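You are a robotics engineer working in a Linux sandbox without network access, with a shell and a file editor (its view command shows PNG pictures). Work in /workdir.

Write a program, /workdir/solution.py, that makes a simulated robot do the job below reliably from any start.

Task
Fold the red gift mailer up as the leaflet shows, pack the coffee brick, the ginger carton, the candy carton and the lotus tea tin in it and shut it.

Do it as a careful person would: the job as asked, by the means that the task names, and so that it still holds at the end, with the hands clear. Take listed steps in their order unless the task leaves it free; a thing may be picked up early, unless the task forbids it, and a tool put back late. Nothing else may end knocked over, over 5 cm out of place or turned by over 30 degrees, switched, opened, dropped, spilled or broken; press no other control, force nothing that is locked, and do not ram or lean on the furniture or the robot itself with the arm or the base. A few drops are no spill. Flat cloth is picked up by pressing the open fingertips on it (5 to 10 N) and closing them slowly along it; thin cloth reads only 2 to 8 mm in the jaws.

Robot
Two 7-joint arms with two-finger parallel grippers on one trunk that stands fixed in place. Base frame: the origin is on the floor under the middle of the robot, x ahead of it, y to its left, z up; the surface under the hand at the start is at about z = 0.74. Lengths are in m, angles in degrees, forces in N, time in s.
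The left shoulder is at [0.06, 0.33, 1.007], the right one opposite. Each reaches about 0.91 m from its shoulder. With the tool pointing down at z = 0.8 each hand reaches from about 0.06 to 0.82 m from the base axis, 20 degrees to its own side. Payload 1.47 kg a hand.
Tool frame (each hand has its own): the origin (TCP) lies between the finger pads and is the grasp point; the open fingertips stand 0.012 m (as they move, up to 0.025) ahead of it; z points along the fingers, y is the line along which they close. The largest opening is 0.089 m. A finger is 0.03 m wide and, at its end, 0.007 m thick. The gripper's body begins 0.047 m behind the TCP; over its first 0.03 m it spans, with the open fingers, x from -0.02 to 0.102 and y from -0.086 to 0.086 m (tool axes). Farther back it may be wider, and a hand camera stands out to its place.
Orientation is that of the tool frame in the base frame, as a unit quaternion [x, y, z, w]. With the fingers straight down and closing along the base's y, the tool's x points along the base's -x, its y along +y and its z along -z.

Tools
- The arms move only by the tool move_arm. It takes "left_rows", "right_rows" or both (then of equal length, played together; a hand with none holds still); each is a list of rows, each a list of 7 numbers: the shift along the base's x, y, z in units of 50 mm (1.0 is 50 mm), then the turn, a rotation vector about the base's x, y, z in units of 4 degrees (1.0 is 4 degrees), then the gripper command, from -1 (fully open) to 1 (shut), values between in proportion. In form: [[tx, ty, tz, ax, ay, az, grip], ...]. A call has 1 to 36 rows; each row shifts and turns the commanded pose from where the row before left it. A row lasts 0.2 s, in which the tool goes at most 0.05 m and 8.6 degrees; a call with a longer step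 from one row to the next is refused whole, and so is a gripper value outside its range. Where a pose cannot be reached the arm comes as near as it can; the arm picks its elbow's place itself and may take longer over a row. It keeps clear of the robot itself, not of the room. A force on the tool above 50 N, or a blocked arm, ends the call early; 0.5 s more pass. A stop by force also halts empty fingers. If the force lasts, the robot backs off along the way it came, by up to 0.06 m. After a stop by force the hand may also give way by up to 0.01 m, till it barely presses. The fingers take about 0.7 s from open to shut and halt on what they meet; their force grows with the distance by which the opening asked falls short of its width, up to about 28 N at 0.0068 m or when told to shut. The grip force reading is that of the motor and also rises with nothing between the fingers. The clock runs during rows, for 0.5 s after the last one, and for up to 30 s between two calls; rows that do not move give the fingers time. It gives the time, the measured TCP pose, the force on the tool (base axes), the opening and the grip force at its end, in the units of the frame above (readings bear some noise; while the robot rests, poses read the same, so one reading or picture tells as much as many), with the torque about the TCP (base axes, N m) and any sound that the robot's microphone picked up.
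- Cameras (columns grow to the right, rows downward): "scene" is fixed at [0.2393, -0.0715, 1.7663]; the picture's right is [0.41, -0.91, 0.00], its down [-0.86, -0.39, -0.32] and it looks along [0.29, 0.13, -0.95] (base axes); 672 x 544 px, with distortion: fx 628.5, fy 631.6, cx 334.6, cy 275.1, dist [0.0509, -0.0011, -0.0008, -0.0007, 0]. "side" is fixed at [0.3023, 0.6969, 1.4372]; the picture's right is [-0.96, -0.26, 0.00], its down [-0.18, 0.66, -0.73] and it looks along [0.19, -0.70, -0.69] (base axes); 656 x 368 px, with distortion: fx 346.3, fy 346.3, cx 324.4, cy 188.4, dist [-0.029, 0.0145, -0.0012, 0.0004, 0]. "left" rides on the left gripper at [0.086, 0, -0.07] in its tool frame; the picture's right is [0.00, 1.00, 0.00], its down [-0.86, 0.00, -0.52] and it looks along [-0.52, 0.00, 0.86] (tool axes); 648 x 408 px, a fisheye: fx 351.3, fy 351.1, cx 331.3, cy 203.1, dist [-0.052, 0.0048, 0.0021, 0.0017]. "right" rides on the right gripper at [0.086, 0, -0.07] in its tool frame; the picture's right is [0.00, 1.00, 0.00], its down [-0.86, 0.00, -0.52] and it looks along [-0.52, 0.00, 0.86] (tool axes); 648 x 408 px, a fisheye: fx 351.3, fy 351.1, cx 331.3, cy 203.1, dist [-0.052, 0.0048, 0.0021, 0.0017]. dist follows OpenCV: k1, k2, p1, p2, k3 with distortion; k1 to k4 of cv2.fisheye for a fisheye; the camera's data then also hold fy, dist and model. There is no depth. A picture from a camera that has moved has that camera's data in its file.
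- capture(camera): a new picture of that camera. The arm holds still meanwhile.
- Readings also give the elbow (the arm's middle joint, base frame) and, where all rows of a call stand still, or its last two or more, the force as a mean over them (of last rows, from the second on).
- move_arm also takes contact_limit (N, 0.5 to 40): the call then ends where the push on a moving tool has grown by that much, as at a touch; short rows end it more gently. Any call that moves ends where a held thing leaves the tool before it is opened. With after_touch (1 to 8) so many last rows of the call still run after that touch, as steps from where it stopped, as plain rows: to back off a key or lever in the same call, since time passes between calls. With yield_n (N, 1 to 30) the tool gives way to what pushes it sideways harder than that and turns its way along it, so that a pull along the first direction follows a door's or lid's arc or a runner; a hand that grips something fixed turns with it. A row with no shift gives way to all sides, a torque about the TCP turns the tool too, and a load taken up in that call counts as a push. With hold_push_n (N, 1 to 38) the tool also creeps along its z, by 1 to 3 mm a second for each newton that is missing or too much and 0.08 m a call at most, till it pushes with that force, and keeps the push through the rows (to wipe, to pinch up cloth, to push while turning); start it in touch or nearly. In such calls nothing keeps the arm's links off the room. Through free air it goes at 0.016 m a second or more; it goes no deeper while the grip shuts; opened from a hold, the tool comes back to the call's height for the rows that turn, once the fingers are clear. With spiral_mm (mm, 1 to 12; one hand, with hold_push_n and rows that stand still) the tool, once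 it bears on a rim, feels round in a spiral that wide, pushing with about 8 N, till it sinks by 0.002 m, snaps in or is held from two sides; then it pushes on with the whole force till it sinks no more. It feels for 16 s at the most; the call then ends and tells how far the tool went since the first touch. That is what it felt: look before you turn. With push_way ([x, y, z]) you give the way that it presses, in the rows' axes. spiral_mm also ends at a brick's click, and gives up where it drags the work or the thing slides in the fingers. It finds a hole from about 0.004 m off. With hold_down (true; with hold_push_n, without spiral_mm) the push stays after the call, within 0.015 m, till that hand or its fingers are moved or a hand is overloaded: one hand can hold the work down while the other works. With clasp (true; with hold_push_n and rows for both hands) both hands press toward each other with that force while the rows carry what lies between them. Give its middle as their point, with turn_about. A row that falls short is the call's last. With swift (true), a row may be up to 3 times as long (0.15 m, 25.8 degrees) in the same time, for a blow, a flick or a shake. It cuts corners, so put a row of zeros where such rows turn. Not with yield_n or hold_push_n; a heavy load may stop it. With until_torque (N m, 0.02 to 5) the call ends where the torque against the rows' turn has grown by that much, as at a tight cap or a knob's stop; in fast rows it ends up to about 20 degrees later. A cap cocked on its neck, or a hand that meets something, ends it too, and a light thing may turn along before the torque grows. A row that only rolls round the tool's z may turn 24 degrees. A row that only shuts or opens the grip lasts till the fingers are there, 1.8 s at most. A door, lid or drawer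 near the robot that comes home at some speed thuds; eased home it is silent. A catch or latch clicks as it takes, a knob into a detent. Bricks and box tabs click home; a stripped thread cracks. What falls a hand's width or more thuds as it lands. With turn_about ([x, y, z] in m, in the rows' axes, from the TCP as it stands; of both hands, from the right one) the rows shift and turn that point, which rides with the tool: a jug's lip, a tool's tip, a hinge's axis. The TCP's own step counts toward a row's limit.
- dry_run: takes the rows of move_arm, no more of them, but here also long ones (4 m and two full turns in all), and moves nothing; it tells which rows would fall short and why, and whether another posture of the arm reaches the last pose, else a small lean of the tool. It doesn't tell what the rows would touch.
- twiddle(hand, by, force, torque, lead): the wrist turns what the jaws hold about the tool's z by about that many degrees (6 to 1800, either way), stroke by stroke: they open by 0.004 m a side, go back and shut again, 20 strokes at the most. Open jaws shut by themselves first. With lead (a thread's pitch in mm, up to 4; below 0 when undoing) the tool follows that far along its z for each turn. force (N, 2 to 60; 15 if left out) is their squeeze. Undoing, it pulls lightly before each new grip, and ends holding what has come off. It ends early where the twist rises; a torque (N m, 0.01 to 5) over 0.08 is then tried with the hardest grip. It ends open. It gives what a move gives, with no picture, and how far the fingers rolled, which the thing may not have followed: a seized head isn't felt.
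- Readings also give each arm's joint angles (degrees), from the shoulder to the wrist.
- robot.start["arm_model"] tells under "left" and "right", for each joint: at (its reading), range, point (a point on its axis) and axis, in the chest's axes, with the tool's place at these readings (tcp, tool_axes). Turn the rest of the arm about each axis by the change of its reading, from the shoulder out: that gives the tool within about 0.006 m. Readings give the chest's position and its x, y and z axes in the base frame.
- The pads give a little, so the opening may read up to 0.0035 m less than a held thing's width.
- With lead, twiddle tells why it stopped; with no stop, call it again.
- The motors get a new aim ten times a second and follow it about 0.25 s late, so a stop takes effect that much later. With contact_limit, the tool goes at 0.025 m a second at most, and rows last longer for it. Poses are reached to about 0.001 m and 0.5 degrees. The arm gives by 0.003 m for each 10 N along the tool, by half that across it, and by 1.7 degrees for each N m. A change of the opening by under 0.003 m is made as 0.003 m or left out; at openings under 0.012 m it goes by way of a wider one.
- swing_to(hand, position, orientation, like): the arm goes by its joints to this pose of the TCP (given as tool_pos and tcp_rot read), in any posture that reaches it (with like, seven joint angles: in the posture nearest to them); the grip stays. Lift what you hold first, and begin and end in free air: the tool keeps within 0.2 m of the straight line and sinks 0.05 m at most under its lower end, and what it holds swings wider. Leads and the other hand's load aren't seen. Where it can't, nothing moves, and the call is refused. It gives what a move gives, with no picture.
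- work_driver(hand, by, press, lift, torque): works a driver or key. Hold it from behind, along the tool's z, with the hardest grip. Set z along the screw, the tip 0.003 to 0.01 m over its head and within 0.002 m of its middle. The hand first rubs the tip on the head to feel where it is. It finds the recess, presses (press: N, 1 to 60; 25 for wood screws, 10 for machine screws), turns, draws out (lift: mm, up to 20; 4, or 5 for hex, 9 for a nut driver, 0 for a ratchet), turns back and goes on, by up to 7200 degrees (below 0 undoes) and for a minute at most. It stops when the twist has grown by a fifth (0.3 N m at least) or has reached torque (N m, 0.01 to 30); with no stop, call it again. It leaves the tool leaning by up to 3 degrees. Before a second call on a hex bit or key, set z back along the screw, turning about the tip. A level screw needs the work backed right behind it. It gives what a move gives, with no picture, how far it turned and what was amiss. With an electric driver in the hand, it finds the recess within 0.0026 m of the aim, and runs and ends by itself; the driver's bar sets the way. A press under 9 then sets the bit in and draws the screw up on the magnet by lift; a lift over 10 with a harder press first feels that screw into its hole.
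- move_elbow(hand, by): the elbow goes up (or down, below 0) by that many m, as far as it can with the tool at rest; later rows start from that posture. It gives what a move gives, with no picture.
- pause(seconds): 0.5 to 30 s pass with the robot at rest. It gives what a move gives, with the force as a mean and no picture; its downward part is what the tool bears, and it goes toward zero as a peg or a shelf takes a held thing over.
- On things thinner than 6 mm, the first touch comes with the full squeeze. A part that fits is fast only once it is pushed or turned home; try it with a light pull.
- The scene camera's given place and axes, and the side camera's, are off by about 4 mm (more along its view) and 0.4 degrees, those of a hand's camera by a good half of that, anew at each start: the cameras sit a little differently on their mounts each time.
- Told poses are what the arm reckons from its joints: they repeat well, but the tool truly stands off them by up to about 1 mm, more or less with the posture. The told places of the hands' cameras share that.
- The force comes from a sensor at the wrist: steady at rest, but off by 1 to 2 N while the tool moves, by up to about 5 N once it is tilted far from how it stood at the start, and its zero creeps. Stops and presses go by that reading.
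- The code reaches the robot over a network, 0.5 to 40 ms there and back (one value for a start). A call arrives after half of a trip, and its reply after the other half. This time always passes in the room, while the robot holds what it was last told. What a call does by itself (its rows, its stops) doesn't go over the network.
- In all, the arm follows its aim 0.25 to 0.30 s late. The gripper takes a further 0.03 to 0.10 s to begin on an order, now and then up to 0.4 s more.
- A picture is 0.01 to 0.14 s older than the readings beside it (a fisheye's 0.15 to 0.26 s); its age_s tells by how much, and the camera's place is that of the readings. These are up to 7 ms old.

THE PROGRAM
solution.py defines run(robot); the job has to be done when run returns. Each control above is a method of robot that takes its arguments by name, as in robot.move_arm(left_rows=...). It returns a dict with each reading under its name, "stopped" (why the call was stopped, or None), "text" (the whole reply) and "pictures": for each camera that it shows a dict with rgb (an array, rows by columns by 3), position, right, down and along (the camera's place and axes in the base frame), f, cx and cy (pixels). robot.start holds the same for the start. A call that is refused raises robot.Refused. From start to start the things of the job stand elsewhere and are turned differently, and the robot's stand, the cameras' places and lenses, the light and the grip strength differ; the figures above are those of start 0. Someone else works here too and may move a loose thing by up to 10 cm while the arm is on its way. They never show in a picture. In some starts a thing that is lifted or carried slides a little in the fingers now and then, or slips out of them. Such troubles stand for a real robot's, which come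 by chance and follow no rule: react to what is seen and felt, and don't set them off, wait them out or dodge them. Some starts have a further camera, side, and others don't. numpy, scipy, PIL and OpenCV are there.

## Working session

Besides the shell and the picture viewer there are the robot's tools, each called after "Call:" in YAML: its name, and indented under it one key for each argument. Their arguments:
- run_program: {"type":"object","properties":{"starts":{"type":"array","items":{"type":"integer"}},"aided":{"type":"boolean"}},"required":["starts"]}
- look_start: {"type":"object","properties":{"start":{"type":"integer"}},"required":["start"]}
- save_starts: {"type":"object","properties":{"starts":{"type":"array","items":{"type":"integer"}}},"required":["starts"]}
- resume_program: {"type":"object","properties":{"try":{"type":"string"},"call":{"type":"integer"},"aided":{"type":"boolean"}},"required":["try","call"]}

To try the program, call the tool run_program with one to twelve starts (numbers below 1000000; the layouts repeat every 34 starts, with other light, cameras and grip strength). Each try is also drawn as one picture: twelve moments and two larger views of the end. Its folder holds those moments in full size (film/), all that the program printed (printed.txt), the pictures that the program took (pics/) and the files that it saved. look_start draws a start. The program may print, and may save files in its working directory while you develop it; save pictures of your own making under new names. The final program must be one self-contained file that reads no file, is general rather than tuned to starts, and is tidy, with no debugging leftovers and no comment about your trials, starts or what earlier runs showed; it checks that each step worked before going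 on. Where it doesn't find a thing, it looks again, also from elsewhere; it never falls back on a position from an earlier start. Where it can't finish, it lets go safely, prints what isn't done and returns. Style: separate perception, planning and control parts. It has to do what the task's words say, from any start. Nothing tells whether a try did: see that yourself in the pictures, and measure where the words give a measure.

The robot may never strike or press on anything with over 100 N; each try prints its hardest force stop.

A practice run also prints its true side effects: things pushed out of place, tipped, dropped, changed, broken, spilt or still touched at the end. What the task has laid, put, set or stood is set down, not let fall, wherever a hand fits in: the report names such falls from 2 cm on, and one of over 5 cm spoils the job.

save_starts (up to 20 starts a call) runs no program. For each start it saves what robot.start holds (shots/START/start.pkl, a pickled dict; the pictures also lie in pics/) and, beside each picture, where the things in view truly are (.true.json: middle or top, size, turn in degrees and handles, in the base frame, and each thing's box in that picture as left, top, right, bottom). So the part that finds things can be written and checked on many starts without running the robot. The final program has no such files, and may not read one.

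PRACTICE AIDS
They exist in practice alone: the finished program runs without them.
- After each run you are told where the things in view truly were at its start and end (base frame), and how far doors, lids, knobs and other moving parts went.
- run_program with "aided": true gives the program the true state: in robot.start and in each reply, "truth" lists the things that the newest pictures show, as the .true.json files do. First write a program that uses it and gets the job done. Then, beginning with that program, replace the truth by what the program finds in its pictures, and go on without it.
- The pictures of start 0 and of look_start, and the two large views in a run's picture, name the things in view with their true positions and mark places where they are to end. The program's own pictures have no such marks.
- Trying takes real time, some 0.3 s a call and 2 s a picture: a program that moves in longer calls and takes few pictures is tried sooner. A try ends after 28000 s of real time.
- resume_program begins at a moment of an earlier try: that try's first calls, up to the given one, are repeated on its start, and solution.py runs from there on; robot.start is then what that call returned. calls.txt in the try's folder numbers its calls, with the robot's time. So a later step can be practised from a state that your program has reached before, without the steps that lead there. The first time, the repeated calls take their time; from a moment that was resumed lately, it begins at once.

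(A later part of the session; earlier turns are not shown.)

```bash
cd /workdir && cat src/f_fold.py src/f_pack.py src/g_lid.py
```

```text
# ======================================================================================
# Planning: folding the tray
# ======================================================================================

SET_TIME = 6.0


def before(box, side):
    """A hand's place for looking at the mailer from the front."""
    return box @ tool((side * 220, -90, 230), leaning(side * 22), -Y)


def beside(box, side):
    """A hand's place for looking down on the mailer from its side."""
    return box @ tool((side * 230, -10, 260), leaning(side * 40), -side * X)


def ear_pinch(side):
    return tool((side * (EAR_X + 13), -89, MID), -side * X, -Y, CARD)


def wall_pinch(side, wide):
    """A grip on the flat front wall from its free edge; a wide one leans away from the other hand."""
    if wide:
        return tool((side * 58, -91, MID), (-side * sin(24), cos(24), 0), -side * X, CARD)
    return tool((side * 28, -91, MID), Y, side * X, CARD)


def wing_pinch(side):
    return tool((side * 112, 200, MID), (-side * cos(12), -sin(12), 0), Y, CARD)


def on_front(box, side, angle, wide=False):
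    return box @ folded("front", {"front": angle}) @ wall_pinch(side, wide)


def lift_ear(arms, box, side):
    """Catch a front ear's edge with one pad and bend the ear up, while the other hand holds the blank down."""
    def pad(x, z, lean=4.0):
        return box @ tool((side * x, -86, z), leaning(side * lean), -Y, 60, (0, -side * 30)), 60

    def holder(z):
        return box @ tool((-side * 45, -86, z), leaning(-side * 20), Y, 0, (0, -side * 4.4)), 0

    other = -side
    arms.move({other: [holder(40)], side: [pad(162, 40)]})
    arms.move({other: [holder(5)], side: [pad(162, 2)]}, pace=12, settle=1)
    arms.press(other, 16)
    free, x, z = arms.force(side), 162.0, 2.0
    while (arms.force(side) - free)[2] < 0.6 and z > -3:
        z -= 0.8
        arms.go(side, pad(x, z), settle=2)
    while side * (arms.force(side) - free) @ box[:3, 0] < 5.5:
        x -= 1.5
        if x < 140:
            raise Trouble("the pad missed the ear's edge")
        arms.go(side, pad(x, z), settle=2)
    edge = apply(inverse(box) @ arms.pose(side), (0, -side * 30, finger_reach(60))) * (side, 1, 1)
    load = edge[0] - x
    arms.go(side, *(pad(edge[0] - EAR_LENGTH * (1 - cos(a)) - load * cos(a),
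                        z + (edge[2] - z) * min(1, a / 10) + (EAR_LENGTH - load) * sin(a), 4 + a / 4)
                    for a in steps(0, 42, 2)), settle=1)
    arms.go(side, pad(165, 36, 14), pace=12)


def pinch_ear(arms, box, side):
    def ramp(x, z):
        return box @ tool((side * x, -86, z), leaning(side * 35), -Y, 40, (0, -side * 20)), 40

    grip = box @ folded(("front ear", side), {("front ear", side): 55}) @ ear_pinch(side)
    arms.go(side, ramp(165, 12))
    arms.go(side, ramp(163, 5), ramp(118, 5), (grip, 14), pace=7)
    arms.grip({side: 0})


def raise_front(arms, box, side):
    def on_ear(angle):
        return box @ folded(("front ear", side), {("front ear", side): 55, "front": angle}) @ ear_pinch(side)

    other = -side
    arms.lift_off(other)
    arms.go(other, (backed(on_front(box, other, 80), 110), 30))
    arms.go(side, *map(on_ear, steps(0, 64, 5)))
    note("wall up")
    arms.go(other, backed(on_front(box, other, 64), 50), on_front(box, other, 64), pace=20)
    arms.grip({other: 0})
    note("handover")
    arms.grip({side: 30})
    arms.go(side, backed(on_ear(64), 70))

    def flatten(x, y, z=18):
        return box @ tool((side * x, y, z), leaning(side * 10), -Y, 0, (15, 0)), 0

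    arms.move({other: [on_front(box, other, a) for a in (72, 80, 88)], side: [flatten(160, 0, 90), flatten(145, -15, 50), flatten(145, -15)]})
    arms.go(side, flatten(147, -60), flatten(145, -82), pace=14)
    note("ear flat")
    arms.go(side, flatten(147, -50), flatten(200, -30, 110))
    arms.go(other, *(on_front(box, other, a) for a in steps(88, 140, 6)))
    arms.wait(SET_TIME)
    note("front over")
    arms.go(other, *(on_front(box, other, a) for a in steps(140, 84, 8)))


def raise_back(arms, eyes, box, goal, side):
    """Let the blank hang by its front wall, take a wing and fold the back wall while setting it down at the goal."""
    def on_wing(where, angle, lead):
        return where @ folded("lid", {"back": angle, "lid": lead}) @ wing_pinch(side)

    other, height, held = -side, 210, 60
    ready = box @ tool((side * 230, 150, 290), leaning(side * 40), Y)
    arms.go(side, ready @ turn(Z, side * -170), ready @ turn(Z, side * -85), ready)
    arms.move({other: [on_front(raised(box, h), other, a) for h, a in ((3, 70), (20, held), (height, held))],
               side: [(ready, 60)]}, settle=2)
    slope = eyes.find_slope(eyes.look(*SIDES, scene=True), box, height, held)
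    grip = on_wing(tipped(box, height, slope), 0, -2)
    arms.go(side, raised(backed(grip, 110), 60), backed(grip, 60))
    arms.go(side, grip, pace=20)
    note("at wing")
    arms.grip({side: 0})
    paths = {side: [], other: []}
    for angle in steps(0, 100, 5):
        share = min(1.0, (1 - cos(angle)) / 0.5)
        where = blend(box, goal, share)
        lift = np.interp(angle, (0, 15, 65), (height, height - 30, 0))
        paths[other].append(on_front(raised(where, lift), other, np.interp(angle, (0, 40, 80, 100), (held, 98, 98, 76))))
        paths[side].append(on_wing(tipped(where, lift + 1, slope * max(0, 1 - angle / 35)), angle, min(angle / 2, 8)))
    arms.move(paths)
    note("back up")


def set_back(arms, box, side):
    """Bend the back wall well past upright so that it stays up; the lid is bent back out of the way."""
    def on_wing(angle, slope):
        return box @ folded("lid", {"back": angle, "lid": slope - angle}) @ wing_pinch(side)

    other = -side
    arms.go(side, on_wing(106, 115), on_wing(112, 122))
    arms.grip({other: 24})
    clear = backed(on_front(box, other, 76), 50)
    arms.go(other, clear, *(shift(*box[:3, :3] @ (other * x, -30, z)) @ clear for x, z in ((30, 0), (130, 20))))
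    arms.go(side, *(on_wing(a, np.interp(a, (112, 122, 146), (122, 130, 108))) for a in steps(112, 146, 4)))
    arms.wait(SET_TIME)
    note("back over",['scene','side'])
    arms.go(side, *(on_wing(a, np.interp(a, (110, 146), (84, 108))) for a in steps(146, 110, 8)))
    arms.grip({side: 60})
    arms.go(side, backed(on_wing(100, 78), 70))
    note("released",['scene','side'])
    arms.go(other, box @ tool((other * 250, -70, 200), -Z, other * X))
    arms.swing(other, box @ tool((other * 250, -70, 200), -Z, side * X))


HELD = 88.0


def take_front(arms, box, side):
    """Pinch the standing front wall from above."""
    grip = on_front(box, side, HELD - 4, True)
    arms.go(side, (backed(grip, 55), 45))
    arms.go(side, grip, pace=25)
    arms.grip({side: 0})
    arms.go(side, on_front(box, side, HELD, True))


def leave(arms, side, gap=30):
    arms.grip({side: gap})
    arms.go(side, backed(arms.aim[side], 65))


def fold_ears(arms, box, side):
    """Sweep a fingertip round the two ears of one side while the other hand holds the front wall."""
    def back(angle):
        z = np.interp(angle, (-25, 50, 140), (20, 34, 26))
        tip = apply(folded(("back ear", side), {"back": 80, ("back ear", side): angle}), (side * 146, 81, 0))
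        return box @ tool((tip[0], tip[1], z), leaning(side * 48), -Y, 0, (np.interp(angle, (60, 110), (15, -15)), 0)), 0

    def front(angle, z=20):
        tip = apply(folded(("front ear", side), {"front": HELD, ("front ear", side): angle}), (side * 146, -80, 0))
        return box @ tool((tip[0], tip[1], z), leaning(side * 12), -Y, 0, (np.interp(angle, (60, 110), (-15, 15)), side * 7)), 0

    def outside(waypoint, x, z):
        return shift(*box[:3, :3] @ (side * x, 0, z)) @ waypoint[0], 0

    arms.go(side, outside(back(-25), 70, 70), outside(back(-25), 10, 10), back(-25))
    arms.go(side, *map(back, steps(-25, 158, 10)))
    arms.wait(3)
    note("back ear",['side','scene'])
    arms.go(side, *map(back, steps(158, 60, 20)), outside(back(60), 60, 60), outside(front(-35), 30, 70), front(-35))
    arms.go(side, *map(front, steps(-35, 158, 10)))
    arms.wait(3)
    note("front ear")
    arms.go(side, *map(front, steps(158, 70, 20)), front(70, 90))
    note("ears",['side','scene'])


def take_back(arms, box, side, angle, goal):
    """Pinch a back ear and draw the back wall up by it."""
    grip = box @ tool((side * (EAR_X + 1), 33, 30), -Z, -Y, CARD)
    arms.go(side, (raised(grip, 60), 40), settle=1)
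    arms.go(side, grip, pace=25)
    arms.grip({side: 0})
    crease = apply(box, (0, WALL_Y, MID))
    arms.go(side, *(turn(box[:3, 0], (goal - angle) * share, crease) @ grip for share in (0.5, 1)), pace=5, settle=1)


def take_ears(arms, box, side):
    """Pinch both ears of one side together."""
    grip = box @ tool((side * EAR_X, 0, 21), -Z, -Y, CARD)
    arms.go(side, (raised(grip, 65), 40), settle=1)
    arms.go(side, grip, pace=25, settle=1)
    arms.grip({side: 12})
    arms.grip({side: 0})


def square_walls(arms, eyes, side):
    """Push the pinched ears down, which draws the front and back walls upright."""
    angles = eyes.mailer.angles
    for _ in range(4):
        lacking = min(87.5 - (angles["front"] + angles["back"]) / 2, 90 - max(angles["front"], angles["back"]))
        if lacking < 1.5:
            break
        arms.go(side, raised(arms.aim[side], -0.9 * lacking - 1), pace=4, settle=1)
        note("pushed")
        expected = {wall: angles[wall] + 0.8 * lacking for wall in ("front", "back")}
        angles = eyes.find_mailer(eyes.look(*SIDES, scene=True), {"front": 4, "back": 4, "lid": 3}, expected).angles
    arms.relax(side)
    note("relaxed", ["side", "scene"])


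def roll_side(arms, box, side):
    """Raise a side wall, roll it over the ears and squeeze it until its tabs click into the floor."""
    def finger(x, z, lean, gap=0.0, y=-12.0):
        """The finger nearer the mailer's middle, placed by the back of its tip."""
        return box @ tool((side * x, y, z), leaning(side * lean), -Y, gap, (0, side * (gap / 2 + 7))), gap

    def under(angle):
        return finger(SIDE_X + 102 * cos(angle), 102 * sin(angle), np.interp(angle, (20, 90), (50, 15)))

    def over(angle):
        lean, gap = np.interp(angle, (0, 70), (15, 0)), np.interp(angle, (10, 70), (0, 56))
        return finger(SIDE_X - 4 - 43 * sin(angle), 62 + 43 * cos(angle), lean, gap, -5)

    def straddle(inner, outer, z):
        return box @ tool((side * (inner + outer) / 2, -5, z), -Z, -Y, outer - inner), outer - inner

    def tilted(angle):
        return box @ turn(Y, -side * angle, -side * SIDE_X * X) @ inverse(box) @ holding

    other = -side
    holding = arms.aim[other]
    arms.move({other: [tilted(3), tilted(9)], side: [finger(260, 90, 35), finger(255, 25, 50)]})
    arms.go(side, finger(245, 16, 50), finger(208, 16, 50), pace=20)
    note("under")
    arms.move({other: [tilted(a) for a in (6, 3, 1, 0)], side: [under(a) for a in (16, 24, 30, 36)]})
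    arms.go(side, *map(under, steps(36, 90, 8)), *map(over, steps(0, 90, 10)))
    note("over")
    arms.go(side, straddle(63, 119, 52), straddle(65, 109, 48), straddle(68, 108, 36), straddle(73, 108, 20), straddle(76, 108, 6), pace=8)
    note("down")
    arms.go(side, *(straddle(*place) for place in ((80, 106, 6), (84, 105.5, 6), (88, 105, 7), (92, 105, 8))), settle=1)
    note("nearly")
    arms.go(side, straddle(100, 100, 8), settle=3)
    note("squeezed")
    arms.go(side, straddle(86, 114, 8), settle=1)
    arms.go(side, straddle(86, 114, 78))
    note("rolled")


def seat_side(arms, box, side):
    """Press on a rolled wall's top until its tabs are home."""
    def tip(z):
        return box @ tool((side * 99, -5, z), -Z, -Y), 0

    arms.go(side, tip(78), tip(70), settle=2)
    free, z = arms.force(side), 62
    while (arms.force(side) - free)[2] < 22 and z > 44:
        z -= 3
        arms.go(side, tip(z), pace=4, settle=1)
    note("seated %d" % z)
    arms.go(side, tip(78))


def take_side(arms, box, side):
    """Pinch a finished side wall from above."""
    def grip(z):
        return box @ tool((side * 100, -5, z), -Z, -Y, 9)

    arms.go(side, (grip(78), 30), settle=1)
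    arms.go(side, grip(32), pace=25)
    arms.grip({side: 0})


def fold_tray(arms, eyes):
    box = eyes.mailer.box
    arms.move({LEFT: [FACING @ tool((-170, 400, 200), -Z, X)], RIGHT: [FACING @ tool((220, 400, 200), -Z, -Y)]})
    arms.roll(LEFT, -85)
    lift_ear(arms, box, RIGHT)
    note("ear lifted")
    pinch_ear(arms, box, RIGHT)
    note("ear pinched")
    raise_front(arms, box, RIGHT)
    raise_back(arms, eyes, box, TRAY, RIGHT)
    set_back(arms, TRAY, RIGHT)
    arms.go(RIGHT, raised(arms.aim[RIGHT], 40))
    arms.stand({LEFT: beside(TRAY, LEFT), RIGHT: before(TRAY, RIGHT)})
    eyes.mailer = Mailer(TRAY @ shift(y=-12), {"front": 77, "back": 75, "lid": -10})
    box = eyes.find_mailer(eyes.look(*SIDES, scene=True), {"front": 8, "back": 8, "lid": 10, ("front ear", RIGHT): 10}).box
    take_front(arms, box, LEFT)
    fold_ears(arms, box, RIGHT)
    arms.stand({RIGHT: beside(box, RIGHT)})
    take_front(arms, box, RIGHT)
    leave(arms, LEFT)
    fold_ears(arms, box, LEFT)
    leave(arms, RIGHT)
    arms.stand({LEFT: beside(box, LEFT), RIGHT: before(box, RIGHT)})
    ears = {(ear, side): 86 for ear in ("front ear", "back ear") for side in SIDES}
    walls = {"front": 6, "back": 6, "lid": 5}
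    note("ears done", ["side", "scene"])
    mailer = eyes.find_mailer(eyes.look(*SIDES, scene=True), {**walls, **dict.fromkeys(ears, 4)}, {"front": 80, "back": 68, **ears})
    take_back(arms, mailer.box, RIGHT, mailer.angles["back"], mailer.angles["front"] + 1)
    note("back taken", ["side", "scene"])
    box = eyes.find_mailer(eyes.look(*SIDES, scene=True), walls, {"back": mailer.angles["front"]}).box
    take_ears(arms, box, LEFT)
    note("ears pinched", ["side", "scene"])
    leave(arms, RIGHT)
    arms.stand({RIGHT: beside(box, RIGHT)})
    square_walls(arms, eyes, LEFT)
    box = eyes.mailer.box
    roll_side(arms, box, RIGHT)
    seat_side(arms, box, RIGHT)
    take_side(arms, box, RIGHT)
    leave(arms, LEFT)
    roll_side(arms, box, LEFT)
    seat_side(arms, box, LEFT)
    leave(arms, RIGHT)
    arms.stand({side: before(box, side) for side in SIDES})
    walls = {(panel, side): 90 for panel in ("outer", "strip", "inner", "front ear", "back ear") for side in SIDES}
    eyes.find_mailer(eyes.look(*SIDES, scene=True), {"lid": 8}, {"front": 89, "back": 89, **walls})
    note("tray", ["side", "scene"])


# ======================================================================================
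# Planning: packing
# ======================================================================================

# Where the goods go on the mailer's floor, in an order that leaves the fingers room.
SLOTS = {
    "coffee brick": (-34.5, -25.0),
    "candy carton": (47.0, -17.5),
    "ginger carton": (38.5, 30.5),
    "lotus tea tin": (-48.0, 29.0),
}


def in_slot(box, grip, side):
    """The tool pose that holds one of the goods in its slot."""
    direction = 180 + 90 * side if grip.name == "candy carton" else 0
    return box @ shift(*SLOTS[grip.name], CARD) @ turn(Z, direction - grip.direction) @ grip.pose


def try_packing(arms, eyes, name):
    """Take one of the goods round the lid and set it in its slot; tells whether it got there."""
    def outside(pose, y):
        x, _, z = apply(inverse(box), pose[:3, 3])
        return moved_to(pose, apply(box, (side * max(side * x, 290), y, z)))

    side, box = side_of(eyes.goods[name]), eyes.mailer.box
    gate = box @ tool((side * 300, -60, 160), -Z, side * -0.5 * X - Y)
    arms.go(side, halfway(arms.aim[side], gate, side), gate)
    grip = take(arms, eyes, packing_grips(name), side)
    if grip is None:
        if not park(arms, eyes, name, ground_needed(TRAY, TRAY)):
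            raise Trouble(f"no grip fits the {name}")
        return False
    lifted = raised(arms.aim[side], 42)
    aside = outside(lifted, min(apply(inverse(box), lifted[:3, 3])[1], 120))
    gate = moved_to(in_slot(box, grip, side), apply(box, (side * 270, -50, lifted[2, 3] - TABLE)))
    if not carry(arms, eyes, grip, side, lifted, aside, halfway(aside, gate, side), gate):
        return False
    note("gate " + name, [NAME[side]])
    box = eyes.find_mailer(eyes.look(-side, scene=True), {"lid": 4}).box
    slot = in_slot(box, grip, side)
    if not carry(arms, eyes, grip, side, raised(gate, 32), raised(slot, 72), raised(slot, 30)):
        return False
    note("over " + name, [NAME[side]])
    set_down(arms, side, slot, grip.width + 6)
    note("put " + name, [NAME[side]])
    return True


def pack(arms, eyes, name):
    for _ in range(6):
        side = side_of(eyes.goods[name])
        packed = try_packing(arms, eyes, name)
        watch = before(eyes.mailer.box, side)
        arms.go(side, raised(arms.aim[side], 40), halfway(raised(arms.aim[side], 40), watch, side), watch)
        if packed:
            del eyes.goods[name]
            return
    raise Trouble(f"the {name} could not be packed")


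# ======================================================================================
# Planning: shutting the lid
# ======================================================================================

BACK = 89.0
TIPPED = 44.0


def on_flap(box, flap, lid, angle=0.0):
    return box @ folded(flap, {flap: angle, "back": BACK, "lid": lid})


def on_wing(box, side, lid, wing=0.0):
    pinch = tool((side * (WING_X + 22), LID_Y + 62, MID), (-side * sin(40), -cos(40), 0), -side * X, CARD)
    return on_flap(box, ("wing", side), lid, wing) @ pinch


def on_tuck(box, side, lid, tuck=0.0):
    pinch = tool((side * 45, TUCK_Y + 22, MID), (-side * sin(40), -cos(40), 0), -side * X, CARD)
    return on_flap(box, "tuck", lid, tuck) @ pinch


def pinch_flaps(arms, grips):
    arms.move({side: [(backed(grip, 65), 40)] for side, grip in grips.items()})
    arms.move({side: [grip] for side, grip in grips.items()}, pace=25)
    arms.grip({side: 0 for side in grips})


def bend_tuck(arms, box, lid, side):
    """Give the tuck flap a lasting bend while the other hand holds the lid by its wing."""
    other = -side
    pinch_flaps(arms, {other: on_wing(box, other, lid)})
    pinch_flaps(arms, {side: on_tuck(box, side, lid)})
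    note("tuck pinched")
    arms.go(side, *(on_tuck(box, side, lid, angle) for angle in steps(0, 112, 8)))
    arms.wait(4)
    note("tuck over")
    arms.go(side, *(on_tuck(box, side, lid, angle) for angle in steps(112, 64, 8)))
    leave(arms, side)
    note("tuck left")


def enter_wings(arms, box, lid, side):
    """Fold both wings in and tip the lid until they run inside the side walls."""
    arms.go(side, backed(on_wing(box, side, lid), 130))
    pinch_flaps(arms, {side: on_wing(box, side, lid)})
    note("wings pinched")
    arms.move({hand: [on_wing(box, hand, lid, angle) for angle in steps(0, 92, 8)] for hand in SIDES})
    note("wings in")
    arms.move({hand: [on_wing(box, hand, angle, 92) for angle in steps(lid, TIPPED, 6)] for hand in SIDES})
    note("lid tipped", ['side', 'scene'])


def close_lid(arms, box, side):
    """One hand leaves its wing to press the lid down; then the other steers the tuck flap in behind the front wall."""
    def presser(lid, clear=0.0, out=48.0):
        spot = apply(folded("lid", {"back": BACK, "lid": lid}), (0, LID_Y + out, -clear))
        return box @ tool(spot, leaning(side * 4, np.interp(lid, (40, 80), (8, 4))), Y, 50, (-15, 0)), 50

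    def guide(lid, tuck, along=38.0):
        spot = apply(folded("tuck", {"back": BACK, "lid": lid, "tuck": tuck}), (0, TUCK_Y + along, 0))
        return box @ tool(spot + (0, -5, -4), leaning(0, -38), side * X, 0), 0

    def moved(pose, *by):
        return shift(*box[:3, :3] @ by) @ pose

    def leave_wing(hand):
        arms.grip({hand: 24})
        clear = backed(arms.aim[hand], 55)
        return clear, moved(clear, hand * 70, 0, 30)

    other = -side
    above = presser(TIPPED, 30)[0]
    arms.go(side, *leave_wing(side), (moved(above, side * 170, -30, 70), 50), moved(above, 0, 0, 30), above)
    arms.go(side, presser(TIPPED, 6), presser(TIPPED + 5), pace=10)
    note("presser on", ['side', 'scene'])
    above = guide(54, 45)[0]
    arms.go(other, *leave_wing(other), (moved(above, other * 110, -30, 20), 0), moved(above, 0, -10, 0))
    arms.go(side, *(presser(angle) for angle in steps(TIPPED + 5, 58, 3)))
    note("lid half", ['side', 'scene'])
    arms.go(other, *(guide(54, angle) for angle in steps(40, 114, 8)), pace=20)
    note("tuck pushed", ['side', 'scene'])
    arms.move({side: [presser(angle) for angle in (62, 66, 70, 74, 78, 82)],
               other: [guide(*place) for place in ((57, 114), (60, 113), (63, 112), (66, 110, 35), (70, 107, 28))]})
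    note("tuck in", ['side', 'scene'])
    arms.go(other, moved(arms.aim[other], 0, -25, 5), moved(arms.aim[other], other * 150, -25, 90))
    note("guide off", ['side', 'scene'])
    arms.go(side, *(presser(angle) for angle in steps(82, 96, 3)))
    note("pressed", ['side', 'scene'])
    arms.go(side, presser(90, 15), presser(90, 15, 98))
    arms.go(side, presser(90, -2.5, 98), pace=5)
    arms.wait(4)
    note("pressed front", ['side', 'scene'])
    arms.go(side, presser(90, 60, 98))
    note("shut", ['side', 'scene'])


def shut_mailer(arms, eyes):
    box = eyes.mailer.box
    arms.stand({side: beside(box, side) for side in SIDES})
    mailer = eyes.find_mailer(eyes.look(*SIDES, scene=True), {"lid": 6, "tuck": 6, ("wing", LEFT): 6, ("wing", RIGHT): 6})
    box, lid = mailer.box, mailer.angles["lid"]
    bend_tuck(arms, box, lid, RIGHT)
    enter_wings(arms, box, lid, RIGHT)
    close_lid(arms, box, RIGHT)
    arms.move({side: [beside(box, side)] for side in SIDES}, settle=1)
    eyes.find_mailer(eyes.look(*SIDES, scene=True), {"lid": 6}, {"lid": 88, "tuck": 90, ("wing", LEFT): 90, ("wing", RIGHT): 90})
```

Call:
run_program:
  starts: [3,7,12,17,21,30]
  aided: true

```text
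start 3: the program ran to its end; ended at 166 s after 145 calls; force stops 0; side effects: tet box right front ear is still touched; picture: runs/054_start3/film.png
truly, at the start (base frame, m): red gift mailer middle [0.539, -0.19, 0.741], turned 129.0 degrees; coffee brick middle [0.421, 0.136, 0.753], turned 49.0 degrees; red gift mailer inside top [0.536, -0.192, 0.743], turned 129.0 degrees; ginger carton middle [0.53, 0.198, 0.752], turned 96.0 degrees; candy carton middle [0.464, -0.486, 0.751], turned 3.0 degrees; lotus tea tin middle [0.558, -0.474, 0.753], turned 152.0 degrees; red gift mailer left lid wing middle [0.47, -0.391, 0.741], turned to 0.0 degrees (shut 90.0, open 0.0); red gift mailer left back ear middle [0.549, -0.344, 0.741], turned to 0.0 degrees (shut 90.0, open 0.0); red gift mailer lid middle [0.4, -0.301, 0.741], turned to -0.0 degrees (shut 90.0, open 0.0); red gift mailer back wall middle [0.469, -0.246, 0.741], turned to -0.0 degrees (shut 90.0, open 0.0); red gift mailer tuck flap middle [0.334, -0.354, 0.741], turned to -0.0 degrees (shut 90.0, open 0.0); red gift mailer left outer wall middle [0.622, -0.294, 0.741], turned to -0.0 degrees (shut 90.0, open 0.0); red gift mailer right inner wall middle [0.415, -0.035, 0.741], turned to 0.0 degrees (shut 90.0, open 0.0); red gift mailer left wall top middle [0.643, -0.319, 0.741], turned to 0.0 degrees (shut 90.0, open 0.0); red gift mailer right front ear middle [0.529, -0.036, 0.741], turned to -0.0 degrees (shut 90.0, open 0.0); red gift mailer right wall top middle [0.435, -0.06, 0.741], turned to 0.0 degrees (shut 90.0, open 0.0)
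truly, at the end (base frame, m): red gift mailer middle [0.475, 0.0, 0.741], turned -90.0 degrees; coffee brick middle [0.39, 0.305, 0.753], turned 90.0 degrees; red gift mailer inside top [0.479, 0.0, 0.743], turned -90.0 degrees; ginger carton middle [0.579, 0.303, 0.752], turned 89.0 degrees; candy carton middle [0.464, -0.486, 0.751], turned 3.0 degrees; lotus tea tin middle [0.558, -0.474, 0.753], turned 152.0 degrees; red gift mailer right front ear middle [0.422, -0.116, 0.777], turned to 54.3 degrees (shut 90.0, open 0.0); red gift mailer right outer wall middle [0.476, -0.133, 0.742], turned to 0.0 degrees (shut 90.0, open 0.0); red gift mailer right wall top middle [0.476, -0.166, 0.742], turned to 0.2 degrees (shut 90.0, open 0.0); red gift mailer front wall middle [0.402, 0.0, 0.768], turned to 63.4 degrees (shut 90.0, open 0.0); red gift mailer right inner wall middle [0.476, -0.198, 0.742], turned to 0.0 degrees (shut 90.0, open 0.0); red gift mailer left front ear middle [0.402, 0.127, 0.767], turned to 0.1 degrees (shut 90.0, open 0.0); red gift mailer right back ear middle [0.564, -0.126, 0.742], turned to 0.0 degrees (shut 90.0, open 0.0); red gift mailer left outer wall middle [0.475, 0.133, 0.742], turned to 0.0 degrees (shut 90.0, open 0.0); red gift mailer back wall middle [0.565, 0.0, 0.741], turned to -0.0 degrees (shut 90.0, open 0.0); red gift mailer left wall top middle [0.475, 0.166, 0.742], turned to 0.1 degrees (shut 90.0, open 0.0)
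truly, parts that move: red gift mailer left lid wing turns from 90 (shut) to 0 (open) degrees: 0 at the start, 0 to 0.1 on the way, 0.1 at the end; red gift mailer left back ear turns from 90 (shut) to 0 (open) degrees: 0 at the start, 0 to 0.1 on the way, 0.1 at the end; red gift mailer lid turns from 90 (shut) to 0 (open) degrees: -0 at the start, -0 to -0 on the way, 0 at the end; red gift mailer back wall turns from 90 (shut) to 0 (open) degrees: -0 at the start, -0 to -0 on the way, -0 at the end; red gift mailer tuck flap turns from 90 (shut) to 0 (open) degrees: -0 at the start, -0 to 0.1 on the way, 0.1 at the end; red gift mailer left outer wall turns from 90 (shut) to 0 (open) degrees: -0 at the start, -0 to -0 on the way, 0 at the end; red gift mailer right inner wall turns from 90 (shut) to 0 (open) degrees: 0 at the start, 0 to 0 on the way, 0 at the end; red gift mailer left wall top turns from 90 (shut) to 0 (open) degrees: 0 at the start, 0 to 0.1 on the way, 0.1 at the end
.0 152 -57 -120 99 -48 57 -134
   see mailer [479.1   6.8 -95.7] err [ 0.1 -1.2  0.3]  n 480 0.95
[pressing] t 106.5 ([0.48, 0.008, 0.742], -96.0, 0) 
     l F[-2.8  1.7  6.3] w0.0 -35 44 58 119 -45 42 -103 | r F[-1.6 -1.8  6.7] w0.0 146 -40 -124 122 -43 38 -98
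[drawn] t 109.5 ([0.477, 0.001, 0.742], -91.0, 0) 
     l F[2.  1.2 4.5] w0.0 -35 40 58 124 -45 38 -95 | r F[-0.9 -1.1  5.1] w0.0 146 -43 -123 119 -44 41 -105
   see mailer [476.6   0.3 -90.4] err [-0.4 -0.7 -0.4]  n 449 0.92
   see blank [475.6  -0.5 -90.2] err [-1.4 -1.5 -0.2]  n 1335 0.93
   see coffee brick [387.4 303.5 -86.3] err [-2.6 -1.5  3.7] n 135 0.79 like 0.91
   see ginger carton [577.2 301.1  88.2] err [-1.8 -1.9 -0.8] n 184 0.78 like 1.00
   see candy carton [ 466.8 -488.5    2.7] err [ 2.8 -2.5 -0.3] n 114 0.93 like 0.99
   see lotus tea tin [ 558.8 -473.5   -0. ] err [0.8 0.5 0. ] n 141 0.76 like 0.99
[ear lifted] t 151.7 ([0.477, 0.001, 0.742], -90.0, 0) rf=15
     l F[-3.6  4.6 17.1] w0.0 -106 -16 145 141 66 26 -19 | r F[ 0.1  0.  -0.3] w60.4 110 -33 -92 150 -41 30 -128
[ear pinched] t 156.8 ([0.477, 0.001, 0.742], -90.0, 0) rf=55
     l F[-3.2  3.8 16.6] w0.0 -106 -16 145 141 66 27 -19 | r F[1.8 0.3 0.6] w2.8 113 -49 -112 153 -48 12 -138
[wall up] t 163.9 ([0.475, 0.0, 0.741], -90.0, 0) F=63 rf=54
     l F[0.2 0.  0. ] w30.0 -103 6 149 135 -15 43 145 | r F[-2.3 -3.9  0.9] w3.2 136 -77 -116 100 -10 82 -133
   >> 165.4 left hand out of reach, approached as far as the arm can: row 4 (row 4: joint 3, 7 at its end (1 is at the shoulder); short by 0.009 m and 2.0 degrees)
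   miss left 165.4 [-19.5  -0.2  54.2] F 0.8 ['left hand out of reach, approached as far as the arm can: row 4 (row 4: joint 3, 7 at its end (1 is at the shoulder); short by 0.009 m and 2.0 degrees)', "left joints allow a turn about the tool's z of: [350.0, 0.0]"]
   >> 166.1 left hand out of reach, approached as far as the arm can: row 1 (row 1: joint 3, 7 at its end (1 is at the shoulder); short by 0.011 m and 1.0 degrees)
   miss left 166.1 [-15.6   0.4  46.9] F 0.4 ['left hand out of reach, approached as far as the arm can: row 1 (row 1: joint 3, 7 at its end (1 is at the shoulder); short by 0.011 m and 1.0 degrees)', "left joints allow a turn about the tool's z of: [350.0, 0.0]"]
TROUBLE the left hand fell short of a pose by 49 mm and 2 degrees
[trouble] t 166.1 ([0.475, 0.0, 0.741], -90.0, 0) F=63 rf=54
     l F[0.3 0.3 0.1] w30.0 -126 0 173 146 -45 24 176 | r F[-2.  -2.8  0.3] w3.2 136 -77 -116 100 -10 82 -133

start 7: the program ran to its end; ended at 136 s after 109 calls; force stops 0; side effects: tet box front is still touched; picture: runs/054_start7/film.png
truly, at the start (base frame, m): red gift mailer middle [0.567, -0.007, 0.741], turned -70.0 degrees; coffee brick middle [0.785, 0.269, 0.753], turned 36.0 degrees; red gift mailer inside top [0.571, -0.006, 0.743], turned -70.0 degrees; ginger carton middle [0.66, 0.332, 0.752], turned -46.0 degrees; candy carton middle [0.513, -0.334, 0.751], turned -48.0 degrees; lotus tea tin middle [0.808, -0.222, 0.753], turned 106.0 degrees; red gift mailer left inner wall middle [0.498, 0.178, 0.741], turned to 0.0 degrees (shut 90.0, open 0.0); red gift mailer left front ear middle [0.44, 0.081, 0.741], turned to -0.0 degrees (shut 90.0, open 0.0); red gift mailer left wall top middle [0.509, 0.148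, 0.741], turned to 0.0 degrees (shut 90.0, open 0.0); red gift mailer left outer wall middle [0.521, 0.117, 0.741], turned to -0.0 degrees (shut 90.0, open 0.0); red gift mailer right front ear middle [0.528, -0.157, 0.741], turned to -0.0 degrees (shut 90.0, open 0.0); red gift mailer front wall middle [0.483, -0.039, 0.741], turned to 0.0 degrees (shut 90.0, open 0.0); red gift mailer left back ear middle [0.606, 0.143, 0.741], turned to 0.0 degrees (shut 90.0, open 0.0); red gift mailer right outer wall middle [0.614, -0.132, 0.741], turned to -0.0 degrees (shut 90.0, open 0.0); red gift mailer right wall top middle [0.625, -0.163, 0.741], turned to 0.0 degrees (shut 90.0, open 0.0); red gift mailer right inner wall middle [0.636, -0.193, 0.741], turned to 0.0 degrees (shut 90.0, open 0.0)
truly, at the end (base frame, m): red gift mailer middle [0.573, -0.001, 0.742], turned -88.0 degrees; coffee brick middle [0.705, 0.441, 0.753], turned 90.0 degrees; red gift mailer inside top [0.577, 0.0, 0.743], turned -88.0 degrees; ginger carton middle [0.66, 0.332, 0.752], turned -46.0 degrees; candy carton middle [0.576, -0.324, 0.751], turned -90.0 degrees; lotus tea tin middle [0.715, -0.304, 0.753], turned 136.0 degrees; red gift mailer front wall middle [0.499, -0.004, 0.768], turned to 63.3 degrees (shut 90.0, open 0.0); red gift mailer right wall top middle [0.579, -0.166, 0.742], turned to 0.0 degrees (shut 90.0, open 0.0); red gift mailer right outer wall middle [0.578, -0.133, 0.742], turned to 0.2 degrees (shut 90.0, open 0.0); red gift mailer right front ear middle [0.516, -0.126, 0.773], turned to 29.3 degrees (shut 90.0, open 0.0); red gift mailer right inner wall middle [0.581, -0.199, 0.742], turned to -0.0 degrees (shut 90.0, open 0.0); red gift mailer left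 front ear middle [0.494, 0.123, 0.767], turned to 0.0 degrees (shut 90.0, open 0.0); red gift mailer right back ear middle [0.666, -0.124, 0.742], turned to 0.2 degrees (shut 90.0, open 0.0); red gift mailer left outer wall middle [0.567, 0.132, 0.742], turned to -0.0 degrees (shut 90.0, open 0.0); red gift mailer left wall top middle [0.566, 0.165, 0.742], turned to 0.0 degrees (shut 90.0, open 0.0); red gift mailer back wall middle [0.663, 0.003, 0.742], turned to 0.0 degrees (shut 90.0, open 0.0)
truly, parts that move: red gift mailer left inner wall turns from 90 (shut) to 0 (open) degrees: 0 at the start, 0 to 0 on the way, -0 at the end; red gift mailer left front ear turns from 90 (shut) to 0 (open) degrees: -0 at the start, -0 to -0 on the way, 0 at the end; red gift mailer left wall top turns from 90 (shut) to 0 (open) degrees: 0 at the start, 0 to 0 on the way, 0 at the end; red gift mailer left outer wall turns from 90 (shut) to 0 (open) degrees: -0 at the start, -0 to -0 on the way, -0 at the end; red gift mailer right front ear turns from 90 (shut) to 0 (open) degrees: -0 at the start, -0 to 54.7 on the way, 29.3 at the end; red gift mailer front wall turns from 90 (shut) to 0 (open) degrees: 0 at the start, 0 to 63.6 on the way, 63.3 at the end; red gift mailer left back ear turns from 90 (shut) to 0 (open) degrees: 0 at the start, 0 to 0 on the way, -0 at the end; red gift mailer right outer wall turns from 90 (shut) to 0 (open) degrees: -0 at the start, -0 to 0.2 on the way, 0.2 at the end
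n 472 1.00
[pressing] t 71.0 ([0.567, -0.007, 0.742], -69.0, 0) 
     l F[-0.9  0.9  4.2] w0.0 146 -53 -120 107 -52 49 -90 | r F[-0.2 -0.7  3.8] w0.0 154 -61 -121 91 -50 58 -116
[drawn] t 74.0 ([0.573, 0.0, 0.742], -88.0, 0) 
     l F[-1.2  1.6  4.9] w0.0 154 -64 -119 86 -52 61 -118 | r F[ 1.  -0.2  4.4] w0.0 150 -52 -124 105 -49 47 -90
   see mailer [572.9  -1.3 -88.2] err [-0.1 -1.3 -0.2]  n 479 0.99
   see blank [572.3  -1.  -88.1] err [-0.7 -1.  -0.1]  n 1368 0.98
   see coffee brick [702.6 439.7  85.1] err [-2.4 -1.3 -4.9] n 79 0.71 like 0.92
   see ginger carton [658.7 331.8 -45.5] err [-1.3 -0.2  0.5] n 160 0.82 like 1.00
   see candy carton [ 576.5 -324.5  -89.7] err [ 0.5 -0.5  0.3] n 204 0.82 like 1.00
   see lotus tea tin [ 715.5 -305.     0. ] err [ 0.5 -1.   0. ] n 108 0.89 like 0.88
[ear lifted] t 115.5 ([0.574, 0.0, 0.742], -88.0, 0) rf=14
     l F[-4.7  3.3 15.4] w0.0 59 27 -30 124 60 35 -16 | r F[-0.3 -0.3 -0.3] w59.7 125 -46 -106 129 -48 42 -132
[ear pinched] t 120.9 ([0.575, 0.0, 0.742], -88.0, 0) rf=55
     l F[-3.8  2.3 15.5] w0.0 59 27 -30 124 60 35 -16 | r F[0.3 0.7 0.6] w2.6 120 -63 -111 132 -49 29 -142
[wall up] t 128.8 ([0.573, 0.0, 0.741], -87.0, 0) F=64 rf=54
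     l F[ 0.4 -0.1  0.3] w30.0 104 24 -71 119 22 47 114 | r F[ 1.2 -3.8  4.3] w3.3 155 -87 -115 59 -12 103 -134
[handover] t 132.2 ([0.573, 0.0, 0.742], -87.0, 0) F=64 rf=54
     l F[1.7 0.5 0.8] w3.3 96 35 -52 132 32 11 115 | r F[ 1.2 -3.5  4.4] w3.3 155 -87 -115 59 -12 103 -134
   >> 134.9 right hand out of reach, approached as far as the arm can: row 2 (row 2: the arm is stretched; short by 0.024 m and 0.0 degrees)
   miss right 134.9 [-16.7  12.9  -8.9] F 2.8 ['right hand out of reach, approached as far as the arm can: row 2 (row 2: the arm is stretched; short by 0.024 m and 0.0 degrees)', "right joints allow a turn about the tool's z of: [320.0, -40.0]"]
   >> 135.6 right hand out of reach, approached as far as the arm can: row 1 (row 1: the arm is stretched; short by 0.022 m and 0.0 degrees)
   miss right 135.6 [-17.2  11.5  -9.2] F 2.6 ['right hand out of reach, approached as far as the arm can: row 1 (row 1: the arm is stretched; short by 0.022 m and 0.0 degrees)', "right joints allow a turn about the tool's z of: [320.0, -40.0]"]
TROUBLE the right hand fell short of a pose by 23 mm and 0 degrees
[trouble] t 135.6 ([0.573, -0.001, 0.742], -88.0, 0) F=63 rf=29
     l F[0.6 0.4 1.9] w3.3 96 35 -52 132 32 10 115 | r F[ 1.2 -1.9 -1.4] w30.0 169 -92 -116 26 -12 121 -137

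start 12: the program ran to its end; ended at 114 s after 104 calls; force stops 0; side effects: none; picture: runs/054_start12/film.png
truly, at the start (base frame, m): red gift mailer middle [0.46, -0.071, 0.741], turned -56.0 degrees; coffee brick middle [0.492, 0.305, 0.753], turned -157.0 degrees; red gift mailer inside top [0.463, -0.069, 0.743], turned -56.0 degrees; ginger carton middle [0.364, 0.209, 0.752], turned -158.0 degrees; candy carton middle [0.297, -0.385, 0.751], turned -113.0 degrees; lotus tea tin middle [0.499, -0.377, 0.753], turned 34.0 degrees; red gift mailer left back ear middle [0.463, 0.083, 0.741], turned to 0.0 degrees (shut 90.0, open 0.0); red gift mailer left outer wall middle [0.386, 0.039, 0.741], turned to -0.0 degrees (shut 90.0, open 0.0); red gift mailer left wall top middle [0.368, 0.067, 0.741], turned to 0.0 degrees (shut 90.0, open 0.0); red gift mailer left lid wing middle [0.546, 0.123, 0.741], turned to 0.0 degrees (shut 90.0, open 0.0); red gift mailer left inner wall middle [0.35, 0.094, 0.741], turned to 0.0 degrees (shut 90.0, open 0.0); red gift mailer right front ear middle [0.456, -0.226, 0.741], turned to -0.0 degrees (shut 90.0, open 0.0); red gift mailer back wall middle [0.535, -0.021, 0.741], turned to -0.0 degrees (shut 90.0, open 0.0); red gift mailer lid middle [0.608, 0.027, 0.741], turned to -0.0 degrees (shut 90.0, open 0.0); red gift mailer right outer wall middle [0.533, -0.182, 0.741], turned to -0.0 degrees (shut 90.0, open 0.0); red gift mailer right wall top middle [0.551, -0.209, 0.741], turned to 0.0 degrees (shut 90.0, open 0.0)
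truly, at the end (base frame, m): red gift mailer middle [0.42, -0.001, 0.742], turned -89.0 degrees; coffee brick middle [0.575, 0.304, 0.753], turned -90.0 degrees; red gift mailer inside top [0.424, -0.001, 0.743], turned -89.0 degrees; ginger carton middle [0.39, 0.303, 0.752], turned -90.0 degrees; candy carton middle [0.297, -0.385, 0.751], turned -113.0 degrees; lotus tea tin middle [0.496, -0.42, 0.753], turned -85.0 degrees; red gift mailer left back ear middle [0.507, 0.127, 0.742], turned to 0.0 degrees (shut 90.0, open 0.0); red gift mailer left wall top middle [0.418, 0.164, 0.742], turned to 0.0 degrees (shut 90.0, open 0.0); red gift mailer left inner wall middle [0.418, 0.197, 0.742], turned to 0.0 degrees (shut 90.0, open 0.0); red gift mailer right back ear middle [0.511, -0.127, 0.742], turned to 0.1 degrees (shut 90.0, open 0.0); red gift mailer right wall top middle [0.423, -0.167, 0.742], turned to 0.1 degrees (shut 90.0, open 0.0); red gift mailer left outer wall middle [0.418, 0.132, 0.741], turned to -0.0 degrees (shut 90.0, open 0.0); red gift mailer right inner wall middle [0.423, -0.2, 0.742], turned to 0.0 degrees (shut 90.0, open 0.0); red gift mailer right outer wall middle [0.422, -0.134, 0.741], turned to -0.0 degrees (shut 90.0, open 0.0); red gift mailer left lid wing middle [0.598, 0.115, 0.742], turned to 0.0 degrees (shut 90.0, open 0.0); red gift mailer right lid wing middle [0.602, -0.113, 0.742], turned to 0.0 degrees (shut 90.0, open 0.0)
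truly, parts that move: red gift mailer left back ear turns from 90 (shut) to 0 (open) degrees: 0 at the start, 0 to 0 on the way, 0 at the end; red gift mailer left outer wall turns from 90 (shut) to 0 (open) degrees: -0 at the start, -0 to -0 on the way, -0 at the end; red gift mailer left wall top turns from 90 (shut) to 0 (open) degrees: 0 at the start, 0 to 0 on the way, 0 at the end; red gift mailer left lid wing turns from 90 (shut) to 0 (open) degrees: 0 at the start, 0 to 0 on the way, 0 at the end; red gift mailer left inner wall turns from 90 (shut) to 0 (open) degrees: 0 at the start, 0 to 0 on the way, 0 at the end; red gift mailer right front ear turns from 90 (shut) to 0 (open) degrees: -0 at the start, -0 to -0 on the way, 0 at the end; red gift mailer back wall turns from 90 (shut) to 0 (open) degrees: -0 at the start, -0 to -0 on the way, -0 at the end; red gift mailer lid turns from 90 (shut) to 0 (open) degrees: -0 at the start, -0 to -0 on the way, -0 at the end
 -0.3]
   see mailer [459.9 -70.1 -56.6] err [-0.1  0.9 -0.6]  n 455 0.97
[pressing] t 82.7 ([0.46, -0.071, 0.741], -56.0, 0) 
     l F[-1.7  0.9  5.2] w0.0 153 -39 -125 122 -42 37 -96 | r F[-2.6 -1.1  6.7] w0.0 153 -25 -137 132 -19 29 -121
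[drawn] t 85.7 ([0.432, -0.029, 0.741], -57.0, 0) 
     l F[ 1.4 -1.5  4.1] w0.0 141 -32 -120 134 -41 32 -99 | r F[ 1.5 -1.9  5.6] w0.0 156 -24 -134 135 -22 26 -111
   see mailer [431.  -26.6 -57.2] err [-0.   1.4 -0.2]  n 495 0.97
[pressing] t 91.0 ([0.431, -0.028, 0.741], -57.0, 0) 
     l F[-2.   0.2  6.6] w0.0 148 -23 -125 142 -32 23 -84 | r F[-1.7 -1.   5.2] w0.0 155 -32 -133 124 -27 35 -127
[drawn] t 94.0 ([0.423, -0.008, 0.741], -84.0, 0) 
     l F[-4.2  1.2  7.5] w0.0 148 -40 -124 121 -39 41 -122 | r F[ 1.3 -0.7  5.5] w0.0 157 -17 -132 144 -21 19 -89
   see mailer [423.4  -6.6 -84.3] err [ 0.4  1.4 -0.3]  n 462 0.95
[pressing] t 99.1 ([0.423, -0.008, 0.742], -84.0, 0) 
     l F[-2.   0.8  5.4] w0.0 148 -28 -127 135 -32 28 -102 | r F[-3.3 -1.2  7.7] w0.0 154 -26 -133 133 -24 29 -114
[drawn] t 102.1 ([0.421, -0.001, 0.742], -89.0, 0) 
     l F[-2.6 -0.6  5.3] w0.0 147 -30 -126 132 -34 31 -108 | r F[1.8 0.1 4.6] w0.0 154 -23 -133 136 -23 26 -107
   see mailer [420.9  -0.2 -89.4] err [ 0.9  0.8 -0.4]  n 471 0.97
   >> 113.1 right hand out of reach, approached as far as the arm can: row 14 (row 14: joint 1, 7 at its end (1 is at the shoulder); short by 0.007 m and 8.0 degrees)
   miss right 113.1 [-0.1 -5.5  3.3] F 0.5 ['right hand out of reach, approached as far as the arm can: row 14 (row 14: joint 1, 7 at its end (1 is at the shoulder); short by 0.007 m and 8.0 degrees)', "left joints allow a turn about the tool's z of: [40.0, -350.0]", "right joints allow a turn about the tool's z of: [350.0, 0.0]"]
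   >> 113.9 right hand out of reach, approached as far as the arm can: row 1 (row 1: joint 1, 7 at its end (1 is at the shoulder); short by 0.006 m and 8.0 degrees)
   miss right 113.9 [ 0.7 -5.1  3. ] F 0.4 ['right hand out of reach, approached as far as the arm can: row 1 (row 1: joint 1, 7 at its end (1 is at the shoulder); short by 0.006 m and 8.0 degrees)', "left joints allow a turn about the tool's z of: [40.0, -350.0]", "right joints allow a turn about the tool's z of: [350.0, 0.0]"]
TROUBLE the right hand fell short of a pose by 6 mm and 8 degrees
[trouble] t 113.9 ([0.42, -0.001, 0.742], -89.0, 0) 
     l F[ 0.1 -0.3  0.1] w88.8 108 -27 -76 116 -28 73 -157 | r F[ 0.  -0.4  0. ] w88.8 176 4 -157 116 4 69 -175

start 17: the program ran to its end; ended at 502 s after 407 calls; force stops 0; side effects: tet box flap is still touched; tet box left dust is still touched; picture: runs/054_start17/film.png
truly, at the start (base frame, m): red gift mailer middle [0.642, -0.044, 0.741], turned 89.0 degrees; coffee brick middle [0.385, 0.282, 0.753], turned -152.0 degrees; red gift mailer inside top [0.638, -0.043, 0.743], turned 89.0 degrees; ginger carton middle [0.601, 0.307, 0.752], turned -127.0 degrees; candy carton middle [0.384, -0.369, 0.751], turned -85.0 degrees; lotus tea tin middle [0.582, -0.35, 0.753], turned 77.0 degrees; red gift mailer right lid wing middle [0.466, 0.075, 0.741], turned to 0.0 degrees (shut 90.0, open 0.0); red gift mailer left lid wing middle [0.46, -0.153, 0.741], turned to 0.0 degrees (shut 90.0, open 0.0); red gift mailer right back ear middle [0.557, 0.085, 0.741], turned to 0.0 degrees (shut 90.0, open 0.0); red gift mailer left back ear middle [0.55, -0.168, 0.741], turned to 0.0 degrees (shut 90.0, open 0.0); red gift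 mailer lid middle [0.464, -0.039, 0.741], turned to -0.0 degrees (shut 90.0, open 0.0); red gift mailer tuck flap middle [0.379, -0.037, 0.741], turned to -0.0 degrees (shut 90.0, open 0.0); red gift mailer right inner wall middle [0.648, 0.155, 0.741], turned to 0.0 degrees (shut 90.0, open 0.0); red gift mailer right wall top middle [0.647, 0.122, 0.741], turned to 0.0 degrees (shut 90.0, open 0.0); red gift mailer right outer wall middle [0.646, 0.089, 0.741], turned to -0.0 degrees (shut 90.0, open 0.0); red gift mailer back wall middle [0.552, -0.041, 0.741], turned to -0.0 degrees (shut 90.0, open 0.0)
truly, at the end (base frame, m): red gift mailer middle [0.495, -0.002, 0.743], turned -89.0 degrees; coffee brick middle [0.47, 0.033, 0.757], turned -90.0 degrees; red gift mailer inside top [0.499, -0.002, 0.744], turned -89.0 degrees; ginger carton middle [0.525, -0.039, 0.757], turned 91.0 degrees; candy carton middle [0.477, -0.049, 0.755], turned -90.0 degrees; lotus tea tin middle [0.523, 0.047, 0.757], turned 138.0 degrees; red gift mailer left lid wing middle [0.561, 0.113, 0.861], turned to 0.1 degrees (shut 90.0, open 0.0); red gift mailer tuck flap middle [0.544, 0.0, 0.913], turned to 110.0 degrees (shut 90.0, open 0.0); red gift mailer right lid wing middle [0.563, -0.114, 0.863], turned to 1.4 degrees (shut 90.0, open 0.0); red gift mailer lid middle [0.562, 0.0, 0.861], turned to -8.3 degrees (shut 90.0, open 0.0); red gift mailer left wall top middle [0.493, 0.099, 0.801], turned to 90.9 degrees (shut 90.0, open 0.0); red gift mailer right wall top middle [0.495, -0.102, 0.802], turned to 92.7 degrees (shut 90.0, open 0.0); red gift mailer left outer wall middle [0.493, 0.102, 0.772], turned to 89.5 degrees (shut 90.0, open 0.0); red gift mailer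 left inner wall middle [0.494, 0.095, 0.772], turned to 88.4 degrees (shut 90.0, open 0.0); red gift mailer right back ear middle [0.529, -0.101, 0.772], turned to 89.5 degrees (shut 90.0, open 0.0); red gift mailer right inner wall middle [0.495, -0.098, 0.773], turned to 86.6 degrees (shut 90.0, open 0.0)
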